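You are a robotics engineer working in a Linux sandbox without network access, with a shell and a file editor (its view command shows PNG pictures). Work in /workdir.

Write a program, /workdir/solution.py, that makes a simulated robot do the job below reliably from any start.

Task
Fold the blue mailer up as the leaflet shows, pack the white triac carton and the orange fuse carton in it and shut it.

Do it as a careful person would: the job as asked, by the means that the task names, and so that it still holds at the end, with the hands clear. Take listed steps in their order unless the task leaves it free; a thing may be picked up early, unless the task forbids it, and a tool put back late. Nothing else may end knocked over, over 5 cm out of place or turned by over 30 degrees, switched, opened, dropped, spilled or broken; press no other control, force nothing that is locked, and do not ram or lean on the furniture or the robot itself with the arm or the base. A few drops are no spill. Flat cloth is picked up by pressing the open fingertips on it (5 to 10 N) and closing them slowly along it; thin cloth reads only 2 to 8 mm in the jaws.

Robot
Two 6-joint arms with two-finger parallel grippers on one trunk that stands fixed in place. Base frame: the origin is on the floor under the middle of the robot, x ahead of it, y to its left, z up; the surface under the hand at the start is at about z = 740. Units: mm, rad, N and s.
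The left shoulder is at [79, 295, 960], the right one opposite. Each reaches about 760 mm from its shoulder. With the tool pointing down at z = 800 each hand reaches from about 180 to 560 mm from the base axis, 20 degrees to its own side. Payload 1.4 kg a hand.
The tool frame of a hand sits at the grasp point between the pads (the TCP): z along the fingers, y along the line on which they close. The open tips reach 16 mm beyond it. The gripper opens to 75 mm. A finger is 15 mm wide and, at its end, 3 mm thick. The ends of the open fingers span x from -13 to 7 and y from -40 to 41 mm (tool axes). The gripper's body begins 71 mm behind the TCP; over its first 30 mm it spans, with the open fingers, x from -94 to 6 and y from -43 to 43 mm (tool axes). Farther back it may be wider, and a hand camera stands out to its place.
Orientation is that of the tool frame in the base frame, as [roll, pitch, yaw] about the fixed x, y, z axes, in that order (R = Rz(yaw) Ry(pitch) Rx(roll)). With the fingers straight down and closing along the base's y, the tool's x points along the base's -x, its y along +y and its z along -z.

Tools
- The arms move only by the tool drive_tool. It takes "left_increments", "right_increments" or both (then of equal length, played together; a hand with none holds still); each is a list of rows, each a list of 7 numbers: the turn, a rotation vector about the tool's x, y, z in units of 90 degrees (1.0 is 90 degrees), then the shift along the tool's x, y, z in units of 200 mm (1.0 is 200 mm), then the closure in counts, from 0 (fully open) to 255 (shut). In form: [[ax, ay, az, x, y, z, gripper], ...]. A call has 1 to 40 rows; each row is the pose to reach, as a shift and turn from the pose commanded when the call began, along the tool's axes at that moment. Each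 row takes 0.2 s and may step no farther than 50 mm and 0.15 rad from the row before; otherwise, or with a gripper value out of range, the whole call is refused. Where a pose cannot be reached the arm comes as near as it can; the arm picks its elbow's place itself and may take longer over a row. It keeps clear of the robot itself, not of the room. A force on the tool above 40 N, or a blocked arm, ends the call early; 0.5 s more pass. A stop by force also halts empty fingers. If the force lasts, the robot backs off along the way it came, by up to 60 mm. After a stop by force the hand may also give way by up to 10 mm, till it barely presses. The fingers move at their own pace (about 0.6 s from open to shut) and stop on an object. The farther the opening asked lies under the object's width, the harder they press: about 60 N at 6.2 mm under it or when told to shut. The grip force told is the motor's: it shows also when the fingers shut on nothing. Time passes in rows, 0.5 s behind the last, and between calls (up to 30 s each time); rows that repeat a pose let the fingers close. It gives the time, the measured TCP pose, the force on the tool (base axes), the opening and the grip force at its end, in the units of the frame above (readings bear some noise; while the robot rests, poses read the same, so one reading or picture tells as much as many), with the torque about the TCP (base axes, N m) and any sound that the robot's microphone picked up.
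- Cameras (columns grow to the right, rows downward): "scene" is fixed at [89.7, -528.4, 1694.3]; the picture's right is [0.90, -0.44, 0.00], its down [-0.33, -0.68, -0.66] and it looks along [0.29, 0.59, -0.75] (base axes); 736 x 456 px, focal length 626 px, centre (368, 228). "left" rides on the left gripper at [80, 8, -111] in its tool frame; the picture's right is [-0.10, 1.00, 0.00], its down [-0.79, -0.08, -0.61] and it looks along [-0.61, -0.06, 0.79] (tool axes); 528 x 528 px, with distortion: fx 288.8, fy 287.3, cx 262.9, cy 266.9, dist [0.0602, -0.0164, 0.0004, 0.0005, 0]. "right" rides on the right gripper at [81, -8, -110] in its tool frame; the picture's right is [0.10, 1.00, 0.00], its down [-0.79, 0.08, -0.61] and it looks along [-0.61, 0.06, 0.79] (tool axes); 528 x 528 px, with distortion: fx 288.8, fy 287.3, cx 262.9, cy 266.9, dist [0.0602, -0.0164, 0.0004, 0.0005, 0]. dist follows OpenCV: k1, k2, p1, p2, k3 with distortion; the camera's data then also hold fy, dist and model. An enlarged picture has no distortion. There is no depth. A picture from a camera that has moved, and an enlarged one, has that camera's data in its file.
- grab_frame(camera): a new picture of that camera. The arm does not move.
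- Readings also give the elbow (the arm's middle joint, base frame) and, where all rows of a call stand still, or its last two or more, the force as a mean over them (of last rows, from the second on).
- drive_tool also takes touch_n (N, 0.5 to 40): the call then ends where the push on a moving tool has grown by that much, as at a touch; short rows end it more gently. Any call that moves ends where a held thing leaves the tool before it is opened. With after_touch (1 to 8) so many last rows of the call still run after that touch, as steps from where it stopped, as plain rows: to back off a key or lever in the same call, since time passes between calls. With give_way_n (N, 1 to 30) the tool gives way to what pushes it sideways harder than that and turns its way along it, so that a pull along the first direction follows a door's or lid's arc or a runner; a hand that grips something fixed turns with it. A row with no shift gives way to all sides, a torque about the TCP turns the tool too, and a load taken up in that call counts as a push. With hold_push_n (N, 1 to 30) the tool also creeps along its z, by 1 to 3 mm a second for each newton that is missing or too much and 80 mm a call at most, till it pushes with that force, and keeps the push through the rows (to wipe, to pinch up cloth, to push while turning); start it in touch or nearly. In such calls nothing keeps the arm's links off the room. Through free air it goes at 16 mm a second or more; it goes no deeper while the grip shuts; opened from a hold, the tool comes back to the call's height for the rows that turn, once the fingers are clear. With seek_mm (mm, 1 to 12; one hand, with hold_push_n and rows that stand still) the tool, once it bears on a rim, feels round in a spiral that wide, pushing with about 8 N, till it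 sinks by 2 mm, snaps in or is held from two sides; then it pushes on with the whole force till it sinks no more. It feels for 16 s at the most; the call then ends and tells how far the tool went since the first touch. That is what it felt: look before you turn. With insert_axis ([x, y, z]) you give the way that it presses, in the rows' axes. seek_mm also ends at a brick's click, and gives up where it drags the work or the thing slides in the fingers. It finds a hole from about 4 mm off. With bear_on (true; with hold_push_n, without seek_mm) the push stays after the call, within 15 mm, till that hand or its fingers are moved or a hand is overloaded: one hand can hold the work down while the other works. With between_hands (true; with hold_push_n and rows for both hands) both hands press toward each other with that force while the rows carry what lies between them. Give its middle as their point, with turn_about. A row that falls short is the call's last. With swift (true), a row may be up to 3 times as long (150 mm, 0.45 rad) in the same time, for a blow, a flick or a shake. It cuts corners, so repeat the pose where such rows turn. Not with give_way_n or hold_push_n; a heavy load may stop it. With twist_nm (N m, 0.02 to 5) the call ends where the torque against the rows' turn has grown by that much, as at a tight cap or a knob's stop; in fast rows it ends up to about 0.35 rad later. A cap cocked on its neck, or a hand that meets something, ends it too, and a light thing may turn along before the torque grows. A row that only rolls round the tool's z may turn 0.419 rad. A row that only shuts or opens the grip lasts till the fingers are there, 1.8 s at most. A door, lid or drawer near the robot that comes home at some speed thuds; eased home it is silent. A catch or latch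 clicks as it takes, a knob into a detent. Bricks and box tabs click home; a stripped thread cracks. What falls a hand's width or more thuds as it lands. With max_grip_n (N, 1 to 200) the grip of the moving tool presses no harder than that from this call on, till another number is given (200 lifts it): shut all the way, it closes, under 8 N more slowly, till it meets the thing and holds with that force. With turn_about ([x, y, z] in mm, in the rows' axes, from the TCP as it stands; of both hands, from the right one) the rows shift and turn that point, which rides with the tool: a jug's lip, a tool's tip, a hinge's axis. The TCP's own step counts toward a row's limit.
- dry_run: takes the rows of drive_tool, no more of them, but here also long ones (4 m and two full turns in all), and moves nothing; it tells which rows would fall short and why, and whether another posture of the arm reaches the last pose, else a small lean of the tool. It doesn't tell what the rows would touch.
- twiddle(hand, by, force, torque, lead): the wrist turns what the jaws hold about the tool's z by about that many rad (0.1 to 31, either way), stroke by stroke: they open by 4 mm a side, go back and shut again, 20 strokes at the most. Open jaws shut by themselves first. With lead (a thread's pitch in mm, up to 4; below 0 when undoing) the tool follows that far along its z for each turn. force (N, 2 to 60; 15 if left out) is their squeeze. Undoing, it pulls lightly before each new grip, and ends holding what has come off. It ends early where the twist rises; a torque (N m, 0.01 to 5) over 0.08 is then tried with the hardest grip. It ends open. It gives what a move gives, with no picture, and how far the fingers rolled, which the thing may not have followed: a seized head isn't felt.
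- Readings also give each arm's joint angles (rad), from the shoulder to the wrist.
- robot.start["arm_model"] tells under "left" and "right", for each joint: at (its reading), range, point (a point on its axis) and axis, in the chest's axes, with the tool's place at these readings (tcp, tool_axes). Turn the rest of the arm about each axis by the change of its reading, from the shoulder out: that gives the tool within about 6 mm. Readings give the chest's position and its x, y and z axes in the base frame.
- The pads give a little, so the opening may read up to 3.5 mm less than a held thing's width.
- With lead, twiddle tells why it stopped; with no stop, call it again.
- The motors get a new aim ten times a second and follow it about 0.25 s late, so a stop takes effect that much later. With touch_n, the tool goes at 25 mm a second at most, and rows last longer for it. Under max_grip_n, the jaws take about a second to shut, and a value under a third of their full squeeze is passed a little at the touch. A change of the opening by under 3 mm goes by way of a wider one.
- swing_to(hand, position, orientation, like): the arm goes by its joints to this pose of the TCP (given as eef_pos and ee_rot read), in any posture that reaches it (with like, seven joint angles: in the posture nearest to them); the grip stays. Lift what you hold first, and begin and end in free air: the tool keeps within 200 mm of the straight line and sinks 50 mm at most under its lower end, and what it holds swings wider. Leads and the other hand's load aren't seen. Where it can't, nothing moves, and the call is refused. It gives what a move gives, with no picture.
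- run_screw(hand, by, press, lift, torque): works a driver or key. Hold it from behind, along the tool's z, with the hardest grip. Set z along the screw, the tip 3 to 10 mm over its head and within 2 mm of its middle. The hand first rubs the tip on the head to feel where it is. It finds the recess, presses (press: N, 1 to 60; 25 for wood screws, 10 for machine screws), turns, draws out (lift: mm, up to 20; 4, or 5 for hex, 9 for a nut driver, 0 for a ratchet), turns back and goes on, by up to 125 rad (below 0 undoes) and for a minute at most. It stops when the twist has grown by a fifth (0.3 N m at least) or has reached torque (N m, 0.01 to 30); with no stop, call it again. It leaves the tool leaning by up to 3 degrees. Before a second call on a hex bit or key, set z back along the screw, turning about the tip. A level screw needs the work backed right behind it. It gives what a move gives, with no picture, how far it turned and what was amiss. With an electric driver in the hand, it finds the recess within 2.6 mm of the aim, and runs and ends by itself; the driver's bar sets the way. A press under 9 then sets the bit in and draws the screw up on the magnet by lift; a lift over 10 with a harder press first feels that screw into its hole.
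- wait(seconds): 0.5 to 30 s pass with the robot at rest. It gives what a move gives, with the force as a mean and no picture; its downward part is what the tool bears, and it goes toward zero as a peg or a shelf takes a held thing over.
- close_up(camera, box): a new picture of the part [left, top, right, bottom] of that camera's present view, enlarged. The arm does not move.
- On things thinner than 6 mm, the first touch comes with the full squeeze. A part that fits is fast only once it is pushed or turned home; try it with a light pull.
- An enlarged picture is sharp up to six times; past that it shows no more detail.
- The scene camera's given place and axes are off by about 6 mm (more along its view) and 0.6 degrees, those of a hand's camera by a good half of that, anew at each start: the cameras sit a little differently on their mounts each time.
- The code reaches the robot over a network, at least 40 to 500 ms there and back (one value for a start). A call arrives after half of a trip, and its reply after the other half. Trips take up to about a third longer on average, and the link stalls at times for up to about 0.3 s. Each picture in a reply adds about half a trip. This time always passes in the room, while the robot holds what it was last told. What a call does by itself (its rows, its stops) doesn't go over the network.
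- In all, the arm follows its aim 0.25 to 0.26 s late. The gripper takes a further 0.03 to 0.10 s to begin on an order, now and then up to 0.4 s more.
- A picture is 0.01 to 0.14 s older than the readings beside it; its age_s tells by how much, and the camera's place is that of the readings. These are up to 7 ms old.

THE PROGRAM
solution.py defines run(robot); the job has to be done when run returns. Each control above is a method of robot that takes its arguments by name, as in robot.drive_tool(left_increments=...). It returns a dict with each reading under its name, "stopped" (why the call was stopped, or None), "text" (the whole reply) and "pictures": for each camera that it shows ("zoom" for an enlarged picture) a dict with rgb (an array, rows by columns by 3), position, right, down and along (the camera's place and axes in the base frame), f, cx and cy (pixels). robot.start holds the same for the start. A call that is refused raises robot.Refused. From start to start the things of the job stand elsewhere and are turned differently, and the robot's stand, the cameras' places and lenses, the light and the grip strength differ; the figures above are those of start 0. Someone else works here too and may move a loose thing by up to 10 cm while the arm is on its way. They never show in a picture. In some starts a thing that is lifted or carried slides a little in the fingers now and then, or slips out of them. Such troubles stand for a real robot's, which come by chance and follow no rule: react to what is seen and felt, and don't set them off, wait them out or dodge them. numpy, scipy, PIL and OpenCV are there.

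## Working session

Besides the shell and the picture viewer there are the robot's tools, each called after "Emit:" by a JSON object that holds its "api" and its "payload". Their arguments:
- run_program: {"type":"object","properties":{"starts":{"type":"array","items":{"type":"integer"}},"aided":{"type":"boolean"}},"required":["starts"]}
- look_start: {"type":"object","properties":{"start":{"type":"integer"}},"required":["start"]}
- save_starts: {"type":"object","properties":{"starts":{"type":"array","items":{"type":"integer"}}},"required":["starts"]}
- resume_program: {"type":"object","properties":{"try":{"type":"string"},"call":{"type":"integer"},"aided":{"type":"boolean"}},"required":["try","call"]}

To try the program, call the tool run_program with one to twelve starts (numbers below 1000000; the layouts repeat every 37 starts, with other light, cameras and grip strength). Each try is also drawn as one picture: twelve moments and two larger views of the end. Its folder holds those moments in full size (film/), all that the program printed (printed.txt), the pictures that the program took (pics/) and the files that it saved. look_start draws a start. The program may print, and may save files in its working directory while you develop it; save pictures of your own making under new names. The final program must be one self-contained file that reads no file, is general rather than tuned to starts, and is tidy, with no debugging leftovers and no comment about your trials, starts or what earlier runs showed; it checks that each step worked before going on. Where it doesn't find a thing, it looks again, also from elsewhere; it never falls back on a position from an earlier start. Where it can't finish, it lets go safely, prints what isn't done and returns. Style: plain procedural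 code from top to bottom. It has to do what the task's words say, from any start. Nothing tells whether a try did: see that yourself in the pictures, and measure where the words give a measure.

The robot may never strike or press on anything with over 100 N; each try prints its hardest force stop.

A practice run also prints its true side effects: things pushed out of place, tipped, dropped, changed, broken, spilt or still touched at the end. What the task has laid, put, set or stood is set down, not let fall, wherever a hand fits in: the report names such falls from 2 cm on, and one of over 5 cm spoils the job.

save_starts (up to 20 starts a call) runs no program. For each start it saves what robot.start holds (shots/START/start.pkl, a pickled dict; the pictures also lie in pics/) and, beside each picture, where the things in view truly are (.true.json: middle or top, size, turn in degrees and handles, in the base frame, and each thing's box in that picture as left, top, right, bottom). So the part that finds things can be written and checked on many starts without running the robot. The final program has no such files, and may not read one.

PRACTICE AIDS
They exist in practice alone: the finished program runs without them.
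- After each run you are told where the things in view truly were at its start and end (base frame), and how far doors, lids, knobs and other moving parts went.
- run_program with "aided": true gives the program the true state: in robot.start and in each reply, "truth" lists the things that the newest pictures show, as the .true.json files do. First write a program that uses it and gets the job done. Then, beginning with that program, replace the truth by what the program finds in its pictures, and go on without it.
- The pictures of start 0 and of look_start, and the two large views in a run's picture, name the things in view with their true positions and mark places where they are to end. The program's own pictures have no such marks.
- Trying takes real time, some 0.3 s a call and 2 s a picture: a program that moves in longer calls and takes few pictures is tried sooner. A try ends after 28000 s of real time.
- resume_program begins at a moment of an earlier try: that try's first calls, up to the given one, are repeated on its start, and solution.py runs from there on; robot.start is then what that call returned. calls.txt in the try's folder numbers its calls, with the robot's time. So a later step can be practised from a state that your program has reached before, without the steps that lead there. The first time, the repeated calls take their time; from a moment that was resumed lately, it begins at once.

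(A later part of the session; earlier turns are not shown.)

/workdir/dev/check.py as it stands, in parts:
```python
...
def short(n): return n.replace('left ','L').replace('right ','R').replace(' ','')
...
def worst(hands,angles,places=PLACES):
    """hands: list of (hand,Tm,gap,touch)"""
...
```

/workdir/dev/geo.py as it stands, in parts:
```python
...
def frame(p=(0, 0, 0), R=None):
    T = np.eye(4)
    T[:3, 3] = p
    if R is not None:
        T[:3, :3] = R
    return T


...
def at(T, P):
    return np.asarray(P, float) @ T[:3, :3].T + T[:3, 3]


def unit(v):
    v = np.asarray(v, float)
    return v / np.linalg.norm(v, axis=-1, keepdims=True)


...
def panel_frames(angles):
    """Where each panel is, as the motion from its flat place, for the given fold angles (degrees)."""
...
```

```bash
cd /workdir; cat dev/dbg.py dev/lib0.py dev/exp.py
```

```text
import pickle, time, os
from PIL import Image
np.set_printoptions(precision=1,suppress=True,linewidth=180)
LOG=[];OFF=[0]
def note(reply,aims):
    for h in aims: LOG.append((h,reply['time_s'],joints_for(h,state['command'][h])[0],joints_for(h,read_pose(reply,h))[0],reply[h+'_ft_force'],reply[h+'_moment'],reply[h+'_joint angles']))
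    pickle.dump(LOG,open('log.pkl','wb'))
    t=reply['text']
    ex=[l for l in t.split('\n') if not l.startswith(('time_s','left_','right_','chest','left joints','right joints'))]
    if ex or reply['stopped']: print('   NOTE',reply['stopped'],ex)
def truth(n,r=None):
    return next((t for t in (r or state['reply']).get('truth',[]) if t['name']==n),None)
TRU={}
def angles(r):
    return ' '.join('%s=%.1f'%(t['name'][12:].replace('left ','L').replace('right ','R').replace(' wall',''),t['now']) for t in r.get('truth',[]) if 'now' in t and 'mailer' in t['name'] and abs(t['now'])>3.2)
def show(tag,*hands,pt=TIP):
    s='%s #%d '%(tag,state['robot']._n-1+OFF[0]) if hasattr(state['robot'],'_n') else tag
    for h in hands:
        Mi=inv(state['mailer']);T=true_pose(h);tip=at(Mi@T,pt);aim=at(Mi@state['aim'][h],pt)
        s+=' %s tip %s off %s F %s gap %.1f'%(h[0],tip,tip-aim,felt(h),state['reply'][h+'_finger_gap'])
    print(s,angles(state['reply']))
NS=[0]
def snap(tag,P=(0,0,30),half=170):
    p=state['scene']
    c=at(inv(camera_pose(p))@state['mailer'],P); uv=project(p,c); w=half*p['f']/c[2]
    r=state['robot'].close_up(camera='scene',box=[int(uv[0]-w*1.6),int(uv[1]-w),int(uv[0]+w*1.6),int(uv[1]+w)])
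    NS[0]+=1
    im=np.clip(r['pictures']['zoom']['rgb']*state.get('gain',1.4),0,255).astype(np.uint8)
    Image.fromarray(im).save('s%02d_%s.png'%(NS[0],tag.replace(' ','_')))
    t=truth('blue mailer',r)
    print('  snap',tag,angles(r),t and (t['centre'],t['yaw'],t['tilt']))
    return r
def hsnap(h,tag):
    r=state['robot'].grab_frame(camera=h);NS[0]+=1
    Image.fromarray(r['pictures'][h]['rgb']).save('s%02d_%s.png'%(NS[0],tag.replace(' ','_')));print('  hsnap',tag,angles(r))
    return r
def save(tag):
    state['call']=state['robot']._n-1+OFF[0];pickle.dump({k:v for k,v in state.items() if k!='robot'},open('state_%s.pkl'%tag,'wb'));print('SAVED',tag,'call',state['robot']._n-1+OFF[0])
def load(robot,path):
    state.update(pickle.load(open('/workdir/runs/'+path,'rb')));state['robot']=robot;OFF[0]=state.get('call',0);state.setdefault('force',{h:np.zeros(3) for h in HANDS})
def resync():
    r=state['robot'].grab_frame(camera='scene');t=truth('blue mailer',r)
    state['mailer']=state['truth shift']@planar([*t['centre'][:2],t['yaw']]);print('  mailer',t['centre'],t['yaw'],t['tilt'])
def sd(a): return np.sin(np.radians(a))
def cd(a): return np.cos(np.radians(a))
def expect(T,**a): return T
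def now(**a): pass
def touching(h,*p): pass
def peek(h='scene'):
    r=state['robot'].grab_frame(camera=h);t=truth('blue mailer',r);print('      ',angles(r),t and (t['centre'],t['yaw'],t['tilt']))
UP=np.array([0,0,1.])
def tool(tip,lean=(0,0),edge=0,point=TIP):
    """lean: degrees toward +x and +y; edge: way the camera side faces, 0 = front, 90 = right"""
    return pose(tip,(-np.tan(np.radians(lean[0])),-np.tan(np.radians(lean[1])),-1),(sd(edge),-cd(edge),0),point)
def slanted(tip,u,e,yaw,roll,tilt,point):
    u=np.array(u,float);e=np.array(e,float);z=np.array([0,0,-1.])
    x=e*cd(yaw)-u*sd(yaw)
    x,z=x*cd(roll)+z*sd(roll),z*cd(roll)-x*sd(roll)
    R=turn(np.cross([0,0,-1],u),tilt)
    return pose(tip,R@z,R@x,point)
def above(T,h): return frame((0,0,h))@T
def back_off(T,d): return T@frame((0,0,-d))
def hold(h,p,lean,edge,force=15,via=70):
    state['gap'][h]=0
    T=tool((*p,CARD+1),lean,edge)
    move(**{h:[above(T,via),above(T,12)]})
    move(speed=40,**{h:[(T,(0,0,-2)),(T,(0,0,-force))]})
def release(h,height=70):
    T=state['aim'][h]
    move(**{h:[above(T,2),above(T,height)]})
def scoop(h,p,u,e,N=3.5,gap=60,tilt=35):
    p,u=np.array([*p,0.]),np.array(u,float)
    state['gap'][h]=gap
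    P=np.array([-4,-np.sign(np.dot(np.cross([0,0,-1],e),u))*gap/2,16])
    def L(a,z,roll,tilt,n=0,fz=0,yaw=6): return (slanted(p+a*u+z*UP,u,e,yaw,roll,tilt,P),n*u+fz*UP)
    move(**{h:[L(-20,60,27,15),L(-12,8,-3,10)]})
    move(speed=20,**{h:[L(-10,0,-3,10,0,-1.5),L(-3,0,-3,10,1.5,-1.5),L(1,0,-3,10,N,-1.5)]});show('edge',h,pt=P)
    move(speed=40,**{h:[L(1,11,-3,10,N)]});show('up',h,pt=P)
    move(speed=60,**{h:[L(1,12,27,16,N),L(2,13,27,tilt,N,0,0)]});show('tilt',h,pt=P)
    move(speed=40,**{h:[L(14,16,27,tilt,1,0,0)]});show('on',h,pt=P)
    return P
def crease(a,k):
    return k*np.interp(a,[0,24,32,55,180],[0,0.42,0.42,0.12,0.09])
def finger_points():
    lines = ([(7, 0, 16), (7, 0, -63)], [(7, 1.8, 16), (7, 7, -13), (7, 23.3, -52), (7, 23.3, -63)],
             [(-4, 0, 16), (-43, 2, -25), (-72, 2, -45)], [(-4, 1.8, 16), (-12, 7, -13), (-30, 23, -52)])
    return np.vstack([np.vstack([along_edges(line, 2.5, False)[0], line]) for line in lines])
FINGER = finger_points()
def fingers(gap):
    one = FINGER + (0, gap / 2, 0)
    return np.vstack([one, one * (1, -1, 1)])
def sunk(T, F, panels, gap=0):
    """How far the fingers reach through the underside of the panels that lie in the plane of frame F."""
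    P = at(inv(state["mailer"] @ F) @ T, fingers(gap))
    inside = np.zeros(len(P), bool)
    for name in panels:
        outline = np.array(PANELS[name][3], np.float32)
        inside |= [cv2.pointPolygonTest(outline, (x, y), False) >= 0 for x, y in P[:, :2].tolist()]
    state['contact']=fingers(gap)[inside][P[inside, 2].argmax()]
    return P[inside, 2].max()
def against(panels, angles, spot, lean, edge, force=0, clear=0, gap=0, point=TIP):
    """The pose in which the fingers, with their tips at a spot of the flat blank, bear on the panels' underside."""
    F = panel_frames(angles)[panels[0]]
    T = tool(at(F, (*spot, 0)), lean, edge, point)
    T = frame(-(state["mailer"] @ F)[:3, 2] * (sunk(T, F, panels, gap) + clear)) @ T
    return expect((T, force * F[:3, 2]),**angles)
def pushed_to(hand, panels, angles, guess, gap=0):
    """The fold angle at which the first of the panels bears on the fingers."""
    T, a = true_pose(hand), guess
    for _ in range(4):
        here, on = (sunk(T, panel_frames({**angles, panels[0]: b})[panels[0]], panels, gap) for b in (a, a + 1))
        a += np.clip(here / (here - on), -15, 15)
    return a
def local(hand): return inv(state['mailer'])@true_pose(hand)
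def shifted(T,v): return frame(state['mailer'][:3,:3]@v)@T
def break_walls():
    hold('left',(-45,95),(-30,14),-85,25);show('hold','left')
    u,e,X=(0,1,0),(1,0,0),62
    touching('right','front','right front ear')
    P=scoop('right',(X,-117.6),u,e)
    def frame_of(floor,front): return about((0,56.5,1.45),(1,0,0),-floor)@panel_frames({'front':front})['front']
    def lift(a):
        tilt=np.interp(a,[35,50,70],[35,30,14]);d=np.interp(a,[42,60],[17,28])
        tip=at(frame_of(a,4),(X,-117.6,0))+d*np.array([0,sd(tilt),-cd(tilt)])
        return expect((slanted(tip,u,e,0,30,tilt,P),np.array([0,sd(a),cd(a)])*crease(a,1.22)/0.174+(0,0.5,0)),tilt=a,back=a,front=4)
    move(speed=70,right=[lift(a) for a in (12,18,24,30,36,42,48,56,64,72)]);show('72','right',pt=P)
    def B(floor,front,push=None):
        T=slanted(at(frame_of(floor,front),(X,-89.6,1.45)),u,e,0,30,90-floor-front,TIP)
        return expect((T,-UP*(crease(front,1.22)/0.113/max(cd(floor),0.6)+0.5 if push is None else push)),tilt=floor,back=max(floor,44),front=front)
    state['gap']['right']=0
    move(speed=40,dwell=20,right=B(82,4,0));show('pinch','right')
    move(speed=70,right=[B(86-a,a) for a in (12,20,28,36)]);show('f36','right')
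    release('left',10);move(left=[tool((-60,110,90),(-30,5),-60),tool((-150,20,110),(-35,0),0)])
    move(speed=70,right=[B(86-a,a) for a in (46,56,66,76,86)]+[B(0,100)]);show('f100','right');resync()
    hold('left',(-151,-5),(-38,0),0,25,via=40);show('hold2','left')
    move(speed=70,right=[B(0,a,0) for a in (85,70)])
    grip('right',40);now(front=58);T=back_off(state['aim']['right'],50);move(right=[T,above(T,30)]);resync();peek();save('broken');show('off','right')
def press_over(h,panels,spot,lean,edge,goal=146):
    a=goal+4
    for k in range(3):
        move(speed=40,dwell=14,**{h:(against(panels,{panels[0]:a},spot,lean,edge)[0],(0,0,-4.5))});show('press',h)
        if 'robot' not in state: break
        got=pushed_to(h,panels,{},goal);print('got',got)
        a+=(goal-got)*1.5
def back():
    state['gap']['right']=0
    panels=['back','lid','right wing','right back ear'];touching('right',*panels)
    def S(a,x,r,lean,force=0,clear=0): return against(panels,{'back':a},(x,56.5+r),lean,15,force,clear)
    T=S(44,95,100,(55,-12),0,7)[0]
    move(right=[tool((175,130,80),(45,-10),15),shifted(T,(55,0,0))]);show('pre','right')
    move(speed=80,right=T);show('under','right');peek()
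    move(speed=60,right=[S(a,x,100,l,1.2) for a,x,l in ((50,95,(55,-10)),(60,93,(55,-2)),(70,90,(53,8)),(80,85,(50,15)),(90,80,(48,15)))]);show('b90','right');snap('b90',(0,0,60),170)
    move(speed=60,right=[S(a,x,r,l,1.8) for a,x,r,l in ((105,72,95,(45,12)),(118,68,85,(38,8)),(130,62,68,(30,4)),(138,55,50,(25,0)))]);show('b140','right');peek()
    press_over('right',panels,(55,106.5),(25,0),15)
    snap('flat',(0,0,30),170)
    move(speed=80,right=[S(a,x,r,l) for a,x,r,l in ((130,60,55,(30,4)),(115,68,65,(38,10)),(100,72,70,(45,15)),(87,78,75,(50,15)))]+[S(87,78,75,(50,15),0,15)])
    move(right=[shifted(state['aim']['right'],(90,0,0)),tool((190,0,110),(30,-10),45)]);show('off','right');resync();peek();touching('right')
def front():
    panels=['front'];touching('right',*panels)
    def S(a,tilt,force=0,clear=0): return against(panels,{'front':a},(15,-103),(27,-tilt),90,force,clear)
    move(right=[tool((80,-110,90),(27,-25),90),S(58,30,0,8)]);show('pre','right')
    move(speed=70,right=[S(a,t,2.2) for a,t in ((70,33),(85,35),(100,35),(115,33),(128,30),(138,25))]);show('f138','right');peek()
    press_over('right',panels,(15,-103),(27,-22),90)
    move(speed=80,right=[S(a,t) for a,t in ((130,28),(115,33),(100,35),(87,35))]+[S(87,35,0,12)])
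    move(right=tool((80,-90,110),(27,-25),80));show('off','right');resync();snap('up',(0,0,60),170);save('walls')
def run(robot):
    load(robot,'022_start15/state_cal.pkl')
    break_walls();back();front()
```

```bash
cd /workdir; cat dev/check.py dev/dry.py /tmp/d.py; cat dev/vis.py; ls start0/pics shots/15/pics
```

```text
# offline reach / clearance checker (development only)
exec(open('/workdir/dev/geo.py').read())
np.set_printoptions(precision=0,suppress=True,linewidth=170)
TIP=np.array([1.5,0,16.])
def seg(a,b,r=0,step=7):
    a,b=np.array(a,float),np.array(b,float);n=max(2,int(np.linalg.norm(b-a)/step)+1)
    return [(*(a+(b-a)*t),r) for t in np.linspace(0,1,n)]
def poly(P,r=0): return [p for a,b in zip(P,P[1:]) for p in seg(a,b,r)]
_G={}
def gripper(gap):
    if gap in _G: return _G[gap]
    f=[]
    for s in (-1,1):
        g=gap/2
        for line in ([(7,0,16),(7,0,-63)],[(7,1.8,16),(7,7,-13),(7,23.3,-52),(7,23.3,-63)],
                     [(-4,0,16),(-43,2,-25),(-72,2,-45),(-94,2,-51),(-94,2,-63)],[(-4,1.8,16),(-12,7,-13),(-30,23,-52),(-94,12,-58)],[(-43,6,-25),(-30,23,-52)]):
            f+=poly([(x,s*(g+y),z) for x,y,z in line])
    b=[]
    for z in (-63,-87): b+=poly([(6,-43,z),(6,43,z),(-95,43,z),(-95,-43,z),(6,-43,z)])
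    b+=seg((-44,0,-100),(-44,0,-166),29,15)
    c=seg((-16,0,-120),(70,0,-120),9,12)+[(86,0,-120,24)]
    _G[gap]=(np.array(f),np.array(b),np.array(c));return _G[gap]
def body(hand,T,gap):
    q,m=joints_for(hand,T);fr=arm_frames(hand,q)
    parts={}
    for n,p in zip(('finger','rails','cam'),gripper(gap)): parts[n]=np.c_[at(T,p[:,:3]),p[:,3]]
    parts['wrist']=np.array(seg(at(fr[3],(235,0,250)),at(fr[3],(310,0,250)),31,15)+seg(at(fr[3],(300,0,250)),at(fr[3],(265,0,324)),30,15)+seg(at(fr[2],(265,0,324)),at(fr[2],(20,0,324)),33,25))
    G=at(T,(-44,0,-70));S=[at(fr[1],(20,0,0)),at(fr[2],(20,0,264)),at(fr[3],(265,0,324)),at(fr[4],(265,0,250)),G]
    global CAPS;CAPS=np.array([p for a,b in zip(S,S[1:]) for p in seg(a,b,76,20)]+seg(G,T[:3,3],48,15))
    return parts,q,m
def poly_dist(P,outline):
    O=np.array(outline,float);A,B=O,np.roll(O,-1,0);d=B-A
    t=np.clip(((P[:,None,:2]-A)*d).sum(-1)/np.maximum((d*d).sum(-1),1e-9),0,1)
    e=np.linalg.norm(P[:,None,:2]-A-t[...,None]*d,axis=-1).min(1)
    y=P[:,None,1];cross=((A[:,1]>y)!=(B[:,1]>y))&(P[:,None,0]<A[:,0]+(y-A[:,1])*d[:,0]/np.where(d[:,1]==0,1e-9,d[:,1]))
    e[cross.sum(1)%2==1]=0
    return np.hypot(e,np.maximum(np.abs(P[:,2]-CARD/2)-CARD/2,0))
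def short(n): return n.replace('left ','L').replace('right ','R').replace(' ','')
def clear(M,hand,Tm,gap,angles,touch=(),near=22):
    """clearances of one hand; Tm in the mailer frame; the part of the fingers within `near` of the tips may touch `touch`"""
    T=M@Tm;parts,q,m=body(hand,T,gap);out={'joint':m*100}
    W=about((0,56.5,1.45),(1,0,0),-angles.get('tilt',0));fr={k:W@v for k,v in panel_frames(angles).items()};Mi=inv(M)
    for pn,P in parts.items():
        Q=at(Mi,P[:,:3]);r=P[:,3]
        tipish=(gripper(gap)[0][:,2]>16-near) if pn=='finger' else np.zeros(len(P),bool)
        for n,F in fr.items():
            d=poly_dist(at(inv(F),Q),PANELS[n][3])-r
            if n in touch:
                if pn=='finger': d=np.where(tipish,99,d+6)
            elif abs(F[2,2]-1)<1e-6 and abs(F[2,3])<1e-6: continue
            out[pn+'-'+short(n)]=d.min()
        out[pn+'-table']=np.where(tipish,99,Q[:,2]-r-3).min()
        dx=P[:,0]-165;dz=P[:,2]-858
        out[pn+'-guard']=(np.where((dx>0)&(dz>0),np.hypot(dx,dz),np.maximum(dx,dz))-r*0.7).min()
    parts['caps']=CAPS
    return out,parts,q
def apart(pa,pb):
    def d(A,B): return (np.linalg.norm(A[:,None,:3]-B[None,:,:3],axis=-1)-A[:,None,3]-B[None,:,3]).min()
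    A=np.vstack([v for k,v in pa.items() if k!='caps'])[::2];B=np.vstack([v for k,v in pb.items() if k!='caps'])[::2]
    return min(d(A,B)-10,d(pa['caps'],pb['caps']))
def tool(hand,tip,out,front,spin,point=TIP):
    s=-SIDE[hand]
    z=-unit((s*np.tan(np.radians(out)),-np.tan(np.radians(front)),1))
    e=np.array([s*np.sin(np.radians(spin)),-np.cos(np.radians(spin)),0]);x=unit(e-z*(e@z))
    R=np.array([x,np.cross(z,x),z]).T
    return frame(np.asarray(tip,float)-R@point,R)
PLACES=[frame((cx,cy,740),rz(yaw)) for cx,cy,yaw in ((370,70,-90),(392,70,-90),(370,135,-90),(392,135,-90))]
def worst(hands,angles,places=PLACES):
    """hands: list of (hand,Tm,gap,touch)"""
    W={}
    for M in places:
        ps=[]
        for hand,Tm,gap,touch in hands:
            o,p,q=clear(M,hand,Tm,gap,angles,touch);ps.append(p)
            for k,v in o.items(): W[hand[0]+':'+k]=min(W.get(hand[0]+':'+k,999),v)
        if len(ps)==2: W['arms']=min(W.get('arms',999),apart(*ps))
    return sorted(W.items(),key=lambda kv:kv[1])
def report(tag,hands,angles,n=3):
    print('%-14s'%tag,'  '.join('%s %.0f'%kv for kv in worst(hands,angles)[:n]))
def on(panel,x,y,angles,off=0):
    return at(panel_frames(angles)[panel],(x,y,-off))
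def search(make,angles,x0,spread=(12,12,25),n=120,cap=18,pull=0.03,seed=0):
    rng=np.random.default_rng(seed);x0=np.array(x0,float)
    def f(x):
        v=np.array([k[1] for k in worst(make(x),angles)]);return -np.log(np.exp(-np.minimum(v,cap+15)/3).sum()+np.exp(-cap/3))*3-pull*np.linalg.norm(x-x0)
    x,b=x0,f(x0)
    for i in range(n):
        y=x+rng.normal(0,1,len(x))*spread*(1-i/n*0.85);v=f(y)
        if v>b: x,b=y,v
    return np.round(x)
# offline: plays stage functions with perfect arms, reports joint margin, arm distance, guard and panel clearances per tag
import sys
C={};exec(open('/workdir/dev/check.py').read(),C)
exec(open('/workdir/solution.py').read())
np.set_printoptions(precision=0,suppress=True,linewidth=170)
REC={};ORDER=[];CUR={};ANG={};TOUCH={'left':(),'right':()}
def check_now(moving):
    ps=[]
    for h in HANDS:
        o,p,q=C['clear'](state['mailer'],h,inv(state['mailer'])@state['aim'][h],state['gap'][h],ANG,TOUCH[h]);ps.append(p)
        j=np.r_[q-Q_LOW,Q_HIGH-q]
        if j.min()*100<=o['joint']+1e-6: o['q%d'%(j.argmin()%6)]=o.pop('joint')
        for k,v in o.items(): CUR[h[0]+':'+k]=min(CUR.get(h[0]+':'+k,999),v)
    CUR['arms']=min(CUR.get('arms',999),C['apart'](*ps))
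def move(speed=150,dwell=1,**paths):
    rows={}
    for h,stops in paths.items():
        stops=stops if isinstance(stops,list) else [stops];T=state['aim'][h];rows[h]=[]
        for s in stops:
            G=s[0] if isinstance(s,tuple) else s
            r=spread(T,[G],speed*0.2,min(0.12,speed*0.002));T=G
            rows[h]+=[(x,EXP.get(id(G)) if x is r[-1] else None) for x in r]
    n=max(len(r) for r in rows.values())
    for k in range(n):
        ex=None;arc=False
        for h,r in rows.items():
            state['aim'][h],e=r[min(k,len(r)-1)];ex=ex or e;arc=arc or any(x[1] for x in r)
        if ex: ANG.update(ex)
        if ex or (not arc and (k%max(1,int(100/speed))==0 or k==n-1)): check_now(rows)
    return True
EXP={};KEEP=[]
def expect(T,**a):
    G=T[0] if isinstance(T,tuple) else T
    KEEP.append(G);EXP[id(G)]={k.replace('_',' '):v for k,v in a.items()};return T
def now(**a): ANG.update({k.replace('_',' '):v for k,v in a.items()})
def touching(h,*p): TOUCH[h]=p
def swing(h,T): state['aim'][h]=T;check_now([h])
def grip(h,gap,rows=4,**o): state['gap'][h]=max(gap,0);check_now([h]);return True
def show(tag,*a,**k):
    if tag not in REC: REC[tag]={};ORDER.append(tag)
    for k,v in CUR.items(): REC[tag][k]=min(REC[tag].get(k,999),v)
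    CUR.clear()
def snap(*a,**k): pass
hsnap=save=resync=peek=snap
def dry(fn,places=None,angles={},n=4):
    REC.clear();ORDER.clear()
    for M in places or C['PLACES']:
        ANG.clear();ANG.update(angles);TOUCH.update(left=(),right=())
        state.update(mailer=M,aim={h:rest_pose(h) for h in HANDS},gap={h:75 for h in HANDS},force={h:np.zeros(3) for h in HANDS})
        fn();show('end')
    for t in ORDER: print('%-12s'%t,'  '.join('%s %.0f'%kv for kv in sorted(REC[t].items(),key=lambda kv:kv[1])[:n]))
exec(open('/workdir/dev/dry.py').read())
_show=show
def show(tag,*a,**k): _show(sys._getframe(1).f_code.co_name[:3]+' '+tag)
def f(): break_walls();back();front()
dry(f)
# ---------------------------------------------------------------- seeing the flat blank and the fingers
def sample(image, uv):
    return cv2.remap(image, uv[..., 0].astype(np.float32), uv[..., 1].astype(np.float32), cv2.INTER_LINEAR,
                     borderMode=cv2.BORDER_CONSTANT, borderValue=(np.nan,) * 4)


def along_edges(corners, step, closed=True):
    """Evenly spread points on a polyline, with the direction of the line at each."""
    corners = np.array(corners, float)
    points, ways = [], []
    for a, b in list(zip(corners, np.roll(corners, -1, 0)))[:None if closed else -1]:
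        n = int(np.linalg.norm(b - a) / step + 0.3)
        points += [a + (b - a) * (k + 0.5) / n for k in range(n)]
        ways += [unit(b - a)] * n if n else []
    return np.array(points), np.array(ways)


def blank_raster(scale):
    """The flat blank as a mask, and the function that gives the mask's pixels for points of the blank."""
    def pixels(P):
        return np.round((np.array(P)[..., :2] + (250, 170)) * scale).astype(np.int32)

    mask = np.zeros((int(500 * scale),) * 2, np.uint8)
    for panel in PANELS.values():
        cv2.fillPoly(mask, [pixels(panel[3])], 1)
    for slot in SLOTS:
        cv2.fillPoly(mask, [pixels(slot)], 0)
    return mask, pixels


def blank_outline():
    """Points on the top of the flat blank's free edges, with their outward normals."""
    mask, pixels = blank_raster(4)
    points, normals = [], []
    for outline in [panel[3] for panel in PANELS.values()] + SLOTS:
        for p, way in zip(*along_edges(outline, 4.5)):
            for n in (np.array([way[1], -way[0]]), np.array([-way[1], way[0]])):
                u, v = pixels([p + n * d for d in (-1.2, 1.2, 2.5, 3.6)]).T
                if mask[v[0], u[0]] and not mask[v[1:], u[1:]].any():
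                    points.append([*p, CARD])
                    normals.append([*n, 0])
    return np.array(points), np.array(normals)


BLANK_POINTS, BLANK_NORMALS = blank_outline()


def edge_lines(pic, seen, points, ways, outward):
    """Pixels of edge points and the picture's normals there, on the side that `outward` points to."""
    uv = project(pic, at(seen, points))
    t = project(pic, at(seen, points + 0.5 * ways)) - uv
    n = unit(np.stack([t[:, 1], -t[:, 0]], -1) + 1e-9)
    out = project(pic, at(seen, points + 0.5 * outward)) - uv
    return uv, n * np.where(np.sum(n * out, -1) < 0, -1, 1)[:, None]


def best_offsets(score, offsets):
    """Place and height of each row's peak."""
    score = np.nan_to_num(score)
    rows, i = np.arange(len(score)), np.clip(score.argmax(1), 1, score.shape[1] - 2)
    a, b, c = score[rows, i - 1], score[rows, i], score[rows, i + 1]
    return offsets[i] + (offsets[1] - offsets[0]) * np.clip(0.5 * (a - c) / np.minimum(a - 2 * b + c, -1e-6), -1, 1), b


def fit_blank(pic, seen, reaches=(40, 30, 20, 12, 8, 5, 4, 3)):
    """Refines the flat blank's pose in the camera's frame. Gives it with its information matrix,
    the number of edge points that fit and their share of those found."""
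    rgb = cv2.GaussianBlur(pic["rgb"].astype(np.float32), (0, 0), 0.6)
    for reach in reaches:
        uv, n = edge_lines(pic, seen, BLANK_POINTS, np.cross([0, 0, 1], BLANK_NORMALS), BLANK_NORMALS)
        s = np.arange(-reach - 3, reach + 3.1, 0.5)
        c = sample(rgb, uv[:, None] + n[:, None] * s[:, None])
        excess, light = c[..., 2] - c[..., 0], c.max(-1)
        blue = excess / (c[..., 2] + c[..., 0] + 20)
        score = ((excess[:, 5:-7] - excess[:, 7:-5]) * (blue[:, :-12] > 0.12) * (blue[:, 12:] < 0.1)
                 * (light[:, 12:] > 0.6 * light[:, :-12]) * np.exp(-(s[6:-6] / reach) ** 2 / 2))
        offset, height = best_offsets(score, s[6:-6])
        ok = (height > 5) & (at(seen, BLANK_POINTS)[:, 2] > 20)
        if ok.sum() < 30:
            return seen, np.zeros((6, 6)), 0, 0.0
        goal = (uv + n * offset[:, None])[ok]

        def miss(v):
            return np.sum((project(pic, at(twist(v) @ seen, BLANK_POINTS[ok])) - goal) * n[ok], -1)

        fit = least_squares(lambda v: np.r_[miss(v), v[:3] * reach / 300], np.zeros(6), loss="cauchy",
                            f_scale=max(0.5, reach / 8), x_scale=[1, 1, 1, 0.005, 0.005, 0.005])
        seen = twist(fit.x) @ seen
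    good = np.abs(fit.fun[:-3]) < 1
    return seen, fit.jac.T @ fit.jac, int(good.sum()), float(good.mean())


def fit_mount(pic, mount, image):
    """The hand camera's true place in the tool frame, from the outline of the open fingers in `image`."""
    points, ways, outward = [], [], []
    for s in (-1, 1):
        for line, out in (([(7, 23.3, -52), (7, 7.0, -13), (7, 1.8, 16)], (0, 1, 0)),
                          ([(7, 1.8, 15.8), (7, 0.8, 15.8)], (0, 0, 1)),
                          ([(7, 0.8, 16), (-4, 0, 16), (-20, 0.4, -1), (-43, 2.2, -25)], (0, -1, 0))):
            p, way = along_edges((np.array(line) + (0, 37.5, 0)) * (1, s, 1), 0.6 if out[2] else 2.5, False)
            points, ways, outward = points + [p], ways + [way], outward + [np.tile(np.array(out) * (1, s, 1), (len(p), 1))]
    points, ways, outward = np.vstack(points), np.vstack(ways), np.vstack(outward)
    image = cv2.GaussianBlur(np.minimum(image, np.percentile(image[150:260], 30)).astype(np.float32), (0, 0), 0.7)
    shift = np.zeros(3)
    for reach in (20, 14, 8, 4, 3):
        uv, n = edge_lines(pic, inv(frame(shift) @ mount), points, ways, outward)
        s = np.arange(-reach - 1, reach + 1.1, 0.5)
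        c = sample(image, uv[:, None] + n[:, None] * s[:, None])
        offset, height = best_offsets(c[:, 4:] - c[:, :-4], s[2:-2])
        ok = height > 0.4 * np.median(height)
        goal = (uv + n * offset[:, None])[ok]
        fit = least_squares(
            lambda v: np.sum((project(pic, at(inv(frame(v) @ mount), points[ok])) - goal) * n[ok], -1),
            shift, loss="cauchy", f_scale=max(0.5, reach / 8))
        shift = fit.x
    return shift, float(np.mean(np.abs(fit.fun) < 1))
shots/15/pics:
000_left.json
000_left.png
000_left.true.json
000_right.json
000_right.png
000_right.true.json
000_scene.json
000_scene.png
000_scene.true.json

start0/pics:
000_left.json
000_left.png
000_right.json
000_right.png
000_scene.json
000_scene.png
```

View /workdir/start0/pics/000_scene.png

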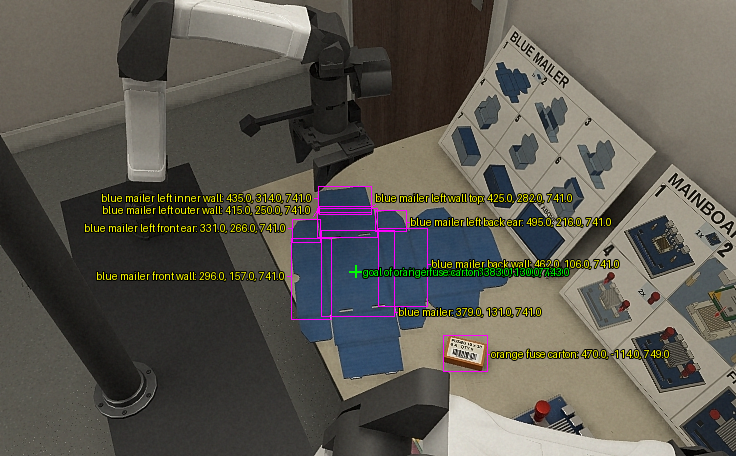

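```bash
cd /workdir; sed -n '/^def local/,$p' runs/028_start15/solution.py; cat runs/028_start15/printed.txt | cut -c1-220
```

```text
def local(hand): return inv(state['mailer'])@true_pose(hand)
def front():
    hold('left',(-45,90),(-30,0),-75,25);show('hold','left')
    u,e,X=(0,1,0),(1,0,0),62
    touching('right','front')
    P=scoop('right',(X,-117.6),u,e)
    def frame_of(floor,front): return about((0,56.5,1.45),(1,0,0),-floor)@panel_frames({'front':front})['front']
    def lift(a):
        tilt=np.interp(a,[35,55],[35,28]);d=np.interp(a,[42,56],[17,28])
        tip=at(frame_of(a,4),(X,-117.6,0))+d*np.array([0,sd(tilt),-cd(tilt)])
        return expect((slanted(tip,u,e,0,np.interp(a,[36,56],[27,48]),tilt,P),np.array([0,sd(a),cd(a)])*crease(a,1.22)/0.174+(0,0.5,0)),tilt=a,back=a,front=4)
    move(speed=70,right=[lift(a) for a in (12,18,24,30)]);show('30','right',pt=P);peek()
    move(speed=70,right=[lift(a) for a in (36,42,48,56)]);show('56','right',pt=P)
    def B(floor,front,push=None):
        T=slanted(at(frame_of(floor,front),(X,-89.6,1.45)),u,e,0,48,90-floor-front,TIP)
        return expect((T,-UP*(crease(front,1.22)/0.113/cd(floor)+0.5 if push is None else push)),tilt=floor,back=max(floor,23),front=front)
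    state['gap']['right']=0
    move(speed=40,dwell=4,right=B(64,6,0));show('pinch','right')
    move(speed=70,right=[B(70-a,a) for a in (14,22,30,38,46)]);show('f46','right')
    release('left',40);move(left=tool((-150,-5,90),(-35,0),0))
    move(speed=70,right=[B(70-a,a) for a in (54,62,70)]);show('f70','right');resync()
    hold('left',(-151,-5),(-38,0),0,25,via=40);show('hold2','left')
    move(speed=70,right=[B(0,a,0.5) for a in (85,100,115,130,145)]);show('f145','right');peek()
    a=145
    if 'robot' in state:
      for k in range(3):
        y=local('right')[:3,1];got=np.degrees(np.arctan2(abs(y[1]),-abs(y[2])));print('got',got)
        a+=146-got
        move(speed=40,dwell=10,right=B(0,a,0.5));peek()
      state['robot'].wait(seconds=4)
    move(speed=70,right=[B(0,a,0.5) for a in (130,115,100,87)])
    grip('right',40);now(front=87);T=back_off(state['aim']['right'],50);move(right=[T,above(T,40)]);resync();peek();save('front');show('off','right')
def back():
    state['gap']['right']=0
    touching('right','right wing','lid','back')
    def S(a,x,r,off,lean,force=0):
        tip=at(panel_frames({'back':a})['back'],(x,56.5+r,-off))
        return expect((tool(tip,lean,0),force*np.array([0,-sd(a),cd(a)])),back=a)
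    move(right=[tool((170,120,90),(40,-10),0),S(23,150,95,28,(55,-15))]);show('pre','right')
    move(speed=80,right=[S(23,112,95,28,(55,-15))]);show('under','right');peek()
    move(speed=60,right=[S(a,105,100,o,(55,l),1.5) for a,o,l in ((35,22,-15),(47,18,-8),(60,13,0),(75,9,5),(90,6,10))]);show('b90','right');snap('b90',(0,0,60),170)
    move(speed=60,right=[S(a,105,100,3,l,1.5) for a,l in ((105,(50,10)),(120,(45,10)),(132,(40,5)))]);show('b132','right');peek()
    move(speed=60,right=[S(132,70,80,3,(33,0),1.5),S(132,60,50,2,(25,0),2)]);show('in','right');peek()
    a=146;f=3
    for k in range(4):
        move(speed=40,dwell=8,right=(S(a,60,50,0,(25,0))[0],(0,0,-f)));show('press','right');peek()
        if 'robot' not in state: break
        p=at(local('right'),[(7,-1.8,16),(7,1.8,16),(-4,-1.8,16),(-4,1.8,16)])[:,1:]-(56.5,1.45)
        got=np.max(np.degrees(np.arctan2(p[:,1],p[:,0])+np.arcsin(1.45/np.linalg.norm(p,axis=1))));print('got',got)
        f+=np.clip((146-got)*0.25,-1,2.5)
    snap('flat',(0,0,30),170)
    move(speed=80,right=[S(a,x,r,3,l) for a,x,r,l in ((132,60,50,(25,0)),(115,70,60,(38,8)),(100,85,70,(48,10)),(85,95,80,(55,10)),(72,105,90,(55,10)))])
    now(back=87);touching('right')
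    move(right=[S(72,175,90,3,(55,10))[0].copy(),tool((190,-40,130),(30,-10),45)]);show('off','right');resync();snap('up',(0,0,60),170);save('back')
def run(robot):
    load(robot,'022_start15/state_cal.pkl')
    front();back()
hold #44  l tip [-49.   82.6   1.3] off [-4.  -7.4 -2.6] F [  0.2   0.1 -24.4] gap 0.0 
edge #46  r tip [  65.5 -114.9   -2.2] off [ 3.5  1.7 -2.2] F [-0.3  2.5 -0.5] gap 60.2 
up #47  r tip [  65.6 -114.3    7.8] off [ 3.6  2.3 -3.2] F [-0.3  2.4  2. ] gap 60.2 back=2.9 front=0.5 Llid wing=0.2 Louter=0.4
tilt #48  r tip [  64.5 -111.3   14.7] off [2.5 4.3 1.7] F [0.5 1.6 1.3] gap 60.2 back=5.2 Lback ear=0.2 front=1.5 Llid wing=0.3 Louter=0.8 Router=0.3
on #49  r tip [  64.4 -112.2   10.5] off [ 2.4 -8.6 -5.5] F [-0.6  3.3 -1.4] gap 60.2 back=4.0 Lback ear=0.2 front=1.5 Llid wing=0.3 Louter=0.8 Router=0.3
30 #50  r tip [ 63.1 -87.6  76.9] off [ 1.1 -4.5 -0.1] F [-0.5  3.7  2. ] gap 60.2 back=26.4 Lback ear=0.2 front=6.0 Llid wing=0.5 lid=0.2 Louter=3.0 Router=1.7
       back=26.4 Lback ear=0.2 front=6.0 Llid wing=0.5 lid=0.2 Louter=3.0 Router=1.7 ([402.0, 88.0, 767.0], -86.0, 27)
56 #52  r tip [ 58.6 -31.8 121.8] off [-3.4 -6.4 -0.8] F [1.3 1.4 1.6] gap 60.2 back=52.1 Lback ear=-0.4 front=5.6 Louter=3.0 Llid wing=0.5 lid=0.3 Router=1.8
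pinch #53  r tip [ 63.1 -13.8 126.6] off [ 1.1 -9.5 -7.5] F [0.4 0.9 0.9] gap 2.2 back=55.8 Lback ear=-0.7 front=15.9 Louter=2.8 Llid wing=0.5 lid=0.4 Router=1.7
f46 #54  r tip [ 62.8 -58.6  75.4] off [ 0.8 -0.5 -3.2] F [ 3.4 -2.5  0.8] gap 2.2 back=23.1 Lback ear=0.2 front=45.5 Llid wing=0.5 lid=0.4 Router=2.6 Louter=3.1
f70 #57  r tip [ 62.8 -67.7  32. ] off [ 0.8  0.1 -0.5] F [ 1.2 -1.   0.2] gap 2.2 front=68.7 Router=0.9 Louter=0.8 Lback ear=0.2 Rback ear=0.2 back=22.6
  mailer [396.0, 87.0, 742.0] -86.0 0
hold2 #60  l tip [-154.5   -7.3    1.2] off [-3.5 -2.3 -2.7] F [  0.6  -0.1 -24.7] gap 0.0 Lwall top=1.6 Louter=-0.7 front=68.8 Router=0.9 Lback ear=0.2 Rback ear=0.2 back=22.6
f145 #61  r tip [ 60.8 -29.5  22.1] off [-1.2 -0.1  1.7] F [0.8 1.2 2.5] gap 2.5 Lwall top=2.1 Louter=-0.2 Rfront ear=-6.2 Lfront ear=-7.0 front=140.7 Lback ear=0.2 Rback ear=0.2 back=22.6
       Lwall top=2.1 Louter=-0.2 Rfront ear=-6.6 Lfront ear=-7.3 front=140.7 Lback ear=0.2 Rback ear=0.2 back=22.6 ([396.0, 87.0, 742.0], -85.0, 0)
got 141.6917871401233
       Lwall top=2.1 Louter=-0.3 Rfront ear=-18.2 Lfront ear=-18.0 front=144.6 Lback ear=0.2 Rback ear=0.2 back=22.6 ([396.0, 87.0, 742.0], -86.0, 0)
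got 145.43789801019446
       Lwall top=2.1 Louter=-0.2 Rfront ear=-18.4 Lfront ear=-18.7 front=144.8 Lback ear=0.2 Rback ear=0.2 back=22.6 ([396.0, 87.0, 742.0], -86.0, 0)
got 145.57921918203127
       Lwall top=2.1 Louter=-0.2 Rfront ear=-18.9 Lfront ear=-20.0 front=145.2 Lback ear=0.2 Rback ear=0.2 back=22.6 ([396.0, 87.0, 742.0], -86.0, 0)
  mailer [396.0, 87.0, 742.0] -85.0 0
       Lwall top=2.1 Louter=-0.2 Lfront ear=-8.6 Rfront ear=-6.7 Lback ear=0.2 front=86.6 Llid wing=0.5 Rback ear=0.2 ([396.0, 87.0, 742.0], -85.0, 0)
SAVED front call 74
off #74  r tip [ 99.3 -62.  108.4] off [ 1.3 -0.2  0.5] F [-0.6  0.1 -0.3] gap 40.3 Lwall top=2.1 Louter=-0.2 Lfront ear=-8.6 Rfront ear=-6.7 Lback ear=0.2 front=86.6 Llid wing=0.5 Rback ear=0.2
pre #75  r tip [152.3 160.   14.7] off [2.3 4.5 3.2] F [-1.   0.5 -0.1] gap 0.0 Lwall top=2.1 Louter=-0.2 Rlid wing=0.2 Lfront ear=-8.6 Rback ear=0.2 Lback ear=0.2 lid=0.3 front=86.6
under #76  r tip [111.5 152.9  10.4] off [-0.5 -2.5 -1.1] F [-0.2  0.7  0.4] gap 0.0 Lwall top=2.1 Rlid wing=0.2 Rback ear=0.2 Lfront ear=-8.6 Lback ear=0.2 lid=0.3 back=22.0
       Lwall top=2.1 Rlid wing=0.2 Rback ear=0.2 Lfront ear=-8.6 Lback ear=0.2 lid=0.3 back=22.0 ([396.0, 87.0, 742.0], -85.0, 0)
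b90 #78  r tip [103.2  55.1  97.5] off [-1.8 -8.8 -4. ] F [0.4 0.3 0.6] gap 0.0 Lwall top=2.6 Louter=-0.2 Lfront ear=-8.6 Lback ear=1.2 Router=0.3 Rlid wing=0.8 Rfront ear=-6.7 back=20.8
  snap b90 Lwall top=2.6 Louter=-0.2 Lfront ear=-8.6 Lback ear=1.2 Router=0.3 Rlid wing=0.8 Rfront ear=-6.7 back=20.8 ([396.0, 87.0, 742.0], -85.0, 0)
b132 #80  r tip [106.9 -16.8  72.7] off [ 1.9 -9.7 -6. ] F [ 0.5 -0.1  0.2] gap 0.0 Lwall top=2.6 Louter=-0.2 Rfront ear=-6.7 Lfront ear=-8.6 Router=0.3 Lback ear=1.2 front=86.5 back=20.8
       Lwall top=2.6 Louter=-0.2 Rfront ear=-6.7 Lfront ear=-8.6 Router=0.3 Lback ear=1.2 front=86.5 back=20.8 ([396.0, 87.0, 742.0], -85.0, 0)
in #82  r tip [63.7 12.3 34. ] off [  3.7 -13.3  -6.9] F [ 0.1 -0.  -0.1] gap 0.0 Lwall top=2.6 Louter=-0.2 Router=0.3 Lfront ear=-8.6 Rfront ear=-6.7 Lback ear=1.2 front=86.5 back=20.8
       Lwall top=2.6 Louter=-0.2 Router=0.3 Lfront ear=-8.6 Rfront ear=-6.7 Lback ear=1.2 front=86.5 back=20.8 ([396.0, 87.0, 742.0], -85.0, 0)
press #84  r tip [68.5  9.3 15.6] off [  8.5  -6.6 -15. ] F [ 0.4 -0.1  0.5] gap 0.0 Lwall top=2.6 Louter=-0.2 Router=0.3 Lfront ear=-8.6 Rfront ear=-6.7 Lback ear=1.2 front=86.5 back=20.8
       Lwall top=2.6 Louter=-0.2 Router=0.3 Lfront ear=-8.6 Rfront ear=-6.7 Lback ear=1.2 front=86.5 back=20.8 ([396.0, 87.0, 742.0], -85.0, 0)
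got 167.08102856077903
press #86  r tip [67.4 10.4 17.1] off [  7.4  -5.5 -13.6] F [ 0.5 -0.2  1.5] gap 0.0 Lwall top=2.6 Louter=-0.2 Router=0.3 Lfront ear=-8.6 Rfront ear=-6.7 Lback ear=1.2 front=86.5 back=20.8
       Lwall top=2.6 Louter=-0.2 Router=0.3 Lfront ear=-8.6 Rfront ear=-6.7 Lback ear=1.2 front=86.5 back=20.8 ([396.0, 87.0, 742.0], -85.0, 0)
got 165.36795734903114
press #88  r tip [66.4 10.5 19. ] off [  6.4  -5.4 -11.6] F [ 0.5 -0.1  2.1] gap 0.0 Lwall top=2.6 Louter=-0.2 Router=0.3 Lfront ear=-8.6 Rfront ear=-6.7 Lback ear=1.2 front=86.5 back=20.8
       Lwall top=2.6 Louter=-0.2 Router=0.3 Lfront ear=-8.6 Rfront ear=-6.7 Lback ear=1.2 front=86.5 back=20.8 ([396.0, 87.0, 742.0], -85.0, 0)
got 163.3371086740575
press #90  r tip [64.5 12.2 22.6] off [ 4.5 -3.7 -8. ] F [ 0.5 -0.2  2.5] gap 0.0 Lwall top=2.6 Louter=-0.2 Router=0.3 Lfront ear=-8.6 Rfront ear=-6.7 Lback ear=1.2 front=86.5 back=20.8
       Lwall top=2.6 Louter=-0.2 Router=0.3 Lfront ear=-8.6 Rfront ear=-6.7 Lback ear=1.2 front=86.5 back=20.8 ([396.0, 87.0, 742.0], -85.0, 0)
got 159.1551936079611
  snap flat Lwall top=2.6 Louter=-0.2 Router=0.3 Lfront ear=-8.6 Rfront ear=-6.7 Lback ear=1.2 front=86.5 back=20.8 ([396.0, 87.0, 742.0], -85.0, 0)
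off #94  r tip [190.7 -42.  128.5] off [ 0.7 -2.  -1.5] F [ 0.3 -0.1  1. ] gap 0.0 Lwall top=2.5 Louter=-0.2 Lfront ear=-8.6 Lback ear=1.2 Rfront ear=-6.7 Router=0.3 front=86.5 Llid wing=0.4 back=20.8
  mailer [396.0, 87.0, 742.0] -85.0 0
  snap up Lwall top=2.5 Louter=-0.2 Lfront ear=-8.6 Lback ear=1.2 Rfront ear=-6.7 Router=0.3 front=86.5 Llid wing=0.4 back=20.8 ([396.0, 87.0, 742.0], -85.0, 0)
SAVED back call 96
```

```bash
cd /workdir; cat > /tmp/w.py <<'E'
exec(open('/workdir/dev/check.py').read())
def sd(a): return np.sin(np.radians(a))
def cd(a): return np.cos(np.radians(a))
def wing(s,a,out,phi,flip,depth,r,gap):
    F=panel_frames({'back':a})['lid'];n=F[:3,2];rad=F[:3,1]
    z=(np.array([-s,0,0])*cd(phi)-rad*sd(phi))*cd(out)-n*sd(out)
    y=unit(n-z*(n@z))*flip;x=np.cross(y,z);R=np.array([x,y,z]).T
    P=np.array([-8,-flip*gap/2,16-depth])
    return frame(at(F,(s*134.2,56.5+r,0))-R@P,R)
for hand,s in (('right',1),('left',-1)):
  side=hand
  for flip in (1,-1):
    for phi in (-15,0,15,30,45):
        row=[]
        for a in (22,40,60,75,90,110,130,150):
            out=np.interp(a,[22,75],[30,0]);gap=np.interp(a,[22,75],[40,3]);ph=phi*np.interp(a,[22,75],[0.3,1])
            w=worst([(hand,wing(s,a,out,ph,flip,28,128,gap),gap,(side+' wing','lid'))],{'back':a,'front':87})
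            w=[k for k in w if 'finger-'+short(side+' wing') not in k[0]]
            row.append('%s %.0f'%(w[0][0][2:12],w[0][1]))
        print(hand,flip,phi,' | '.join(row))
E
python3 /tmp/w.py
```

```text
right 1 -15 finger-tab 34 | cam-table 25 | joint -16 | joint -73 | joint -95 | joint -123 | joint -146 | joint -160
right 1 0 finger-tab 34 | cam-table 33 | cam-table 14 | cam-table 7 | joint 8 | joint -13 | joint -41 | joint -70
right 1 15 joint 34 | cam-table 42 | joint 30 | joint 25 | joint 31 | cam-table 36 | joint 13 | joint -54
right 1 30 joint 18 | joint 44 | joint 42 | finger-Rba 44 | finger-Rba 44 | finger-Rba 44 | joint 30 | joint -44
right 1 45 joint 2 | joint 12 | joint 18 | finger-fla 25 | finger-fla 25 | finger-fla 25 | finger-fla 25 | joint -23
right -1 -15 joint -58 | joint -49 | joint -40 | joint -76 | joint -91 | joint -110 | joint -125 | joint -133
right -1 0 joint -71 | joint -74 | joint -78 | joint -83 | joint -109 | joint -74 | joint -39 | joint -48
right -1 15 joint -84 | joint -105 | joint -102 | joint -63 | joint -50 | joint -32 | joint -12 | joint -31
right -1 30 joint -99 | joint -108 | joint -59 | joint -22 | joint -20 | joint -14 | joint -2 | joint -31
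right -1 45 joint -106 | joint -81 | joint -31 | joint -6 | joint -9 | joint -8 | joint -1 | joint -30
left 1 -15 joint -104 | joint -87 | joint -167 | joint -177 | joint -154 | joint -125 | joint -96 | joint -70
left 1 0 joint -97 | joint -80 | joint -37 | joint -86 | joint -71 | joint -55 | joint -42 | joint -32
left 1 15 joint -80 | joint -39 | joint -9 | joint -28 | joint -3 | joint 20 | rails-tabl 15 | rails-tabl -10
left 1 30 joint -65 | joint -13 | joint -4 | joint -3 | joint 31 | rails-Lwin 42 | rails-tabl 31 | rails-tabl 0
left 1 45 joint -51 | joint 2 | joint -6 | joint 6 | rails-Lwin 38 | rails-Lwin 38 | joint 36 | joint -1
left -1 -15 finger-tab 34 | joint 15 | joint -182 | joint -178 | joint -147 | joint -109 | joint -74 | joint -43
left -1 0 joint 23 | joint 22 | joint -63 | joint -104 | joint -109 | joint -74 | joint -39 | joint -14
left -1 15 joint 6 | joint 17 | joint -26 | joint -40 | joint -38 | joint -71 | joint -108 | joint -57
left -1 30 joint -9 | joint -16 | joint -21 | joint -11 | joint 5 | joint -12 | joint -35 | joint -70
left -1 45 joint -23 | joint -27 | joint -23 | joint 2 | finger-fla 25 | joint 21 | joint 14 | joint -58
```

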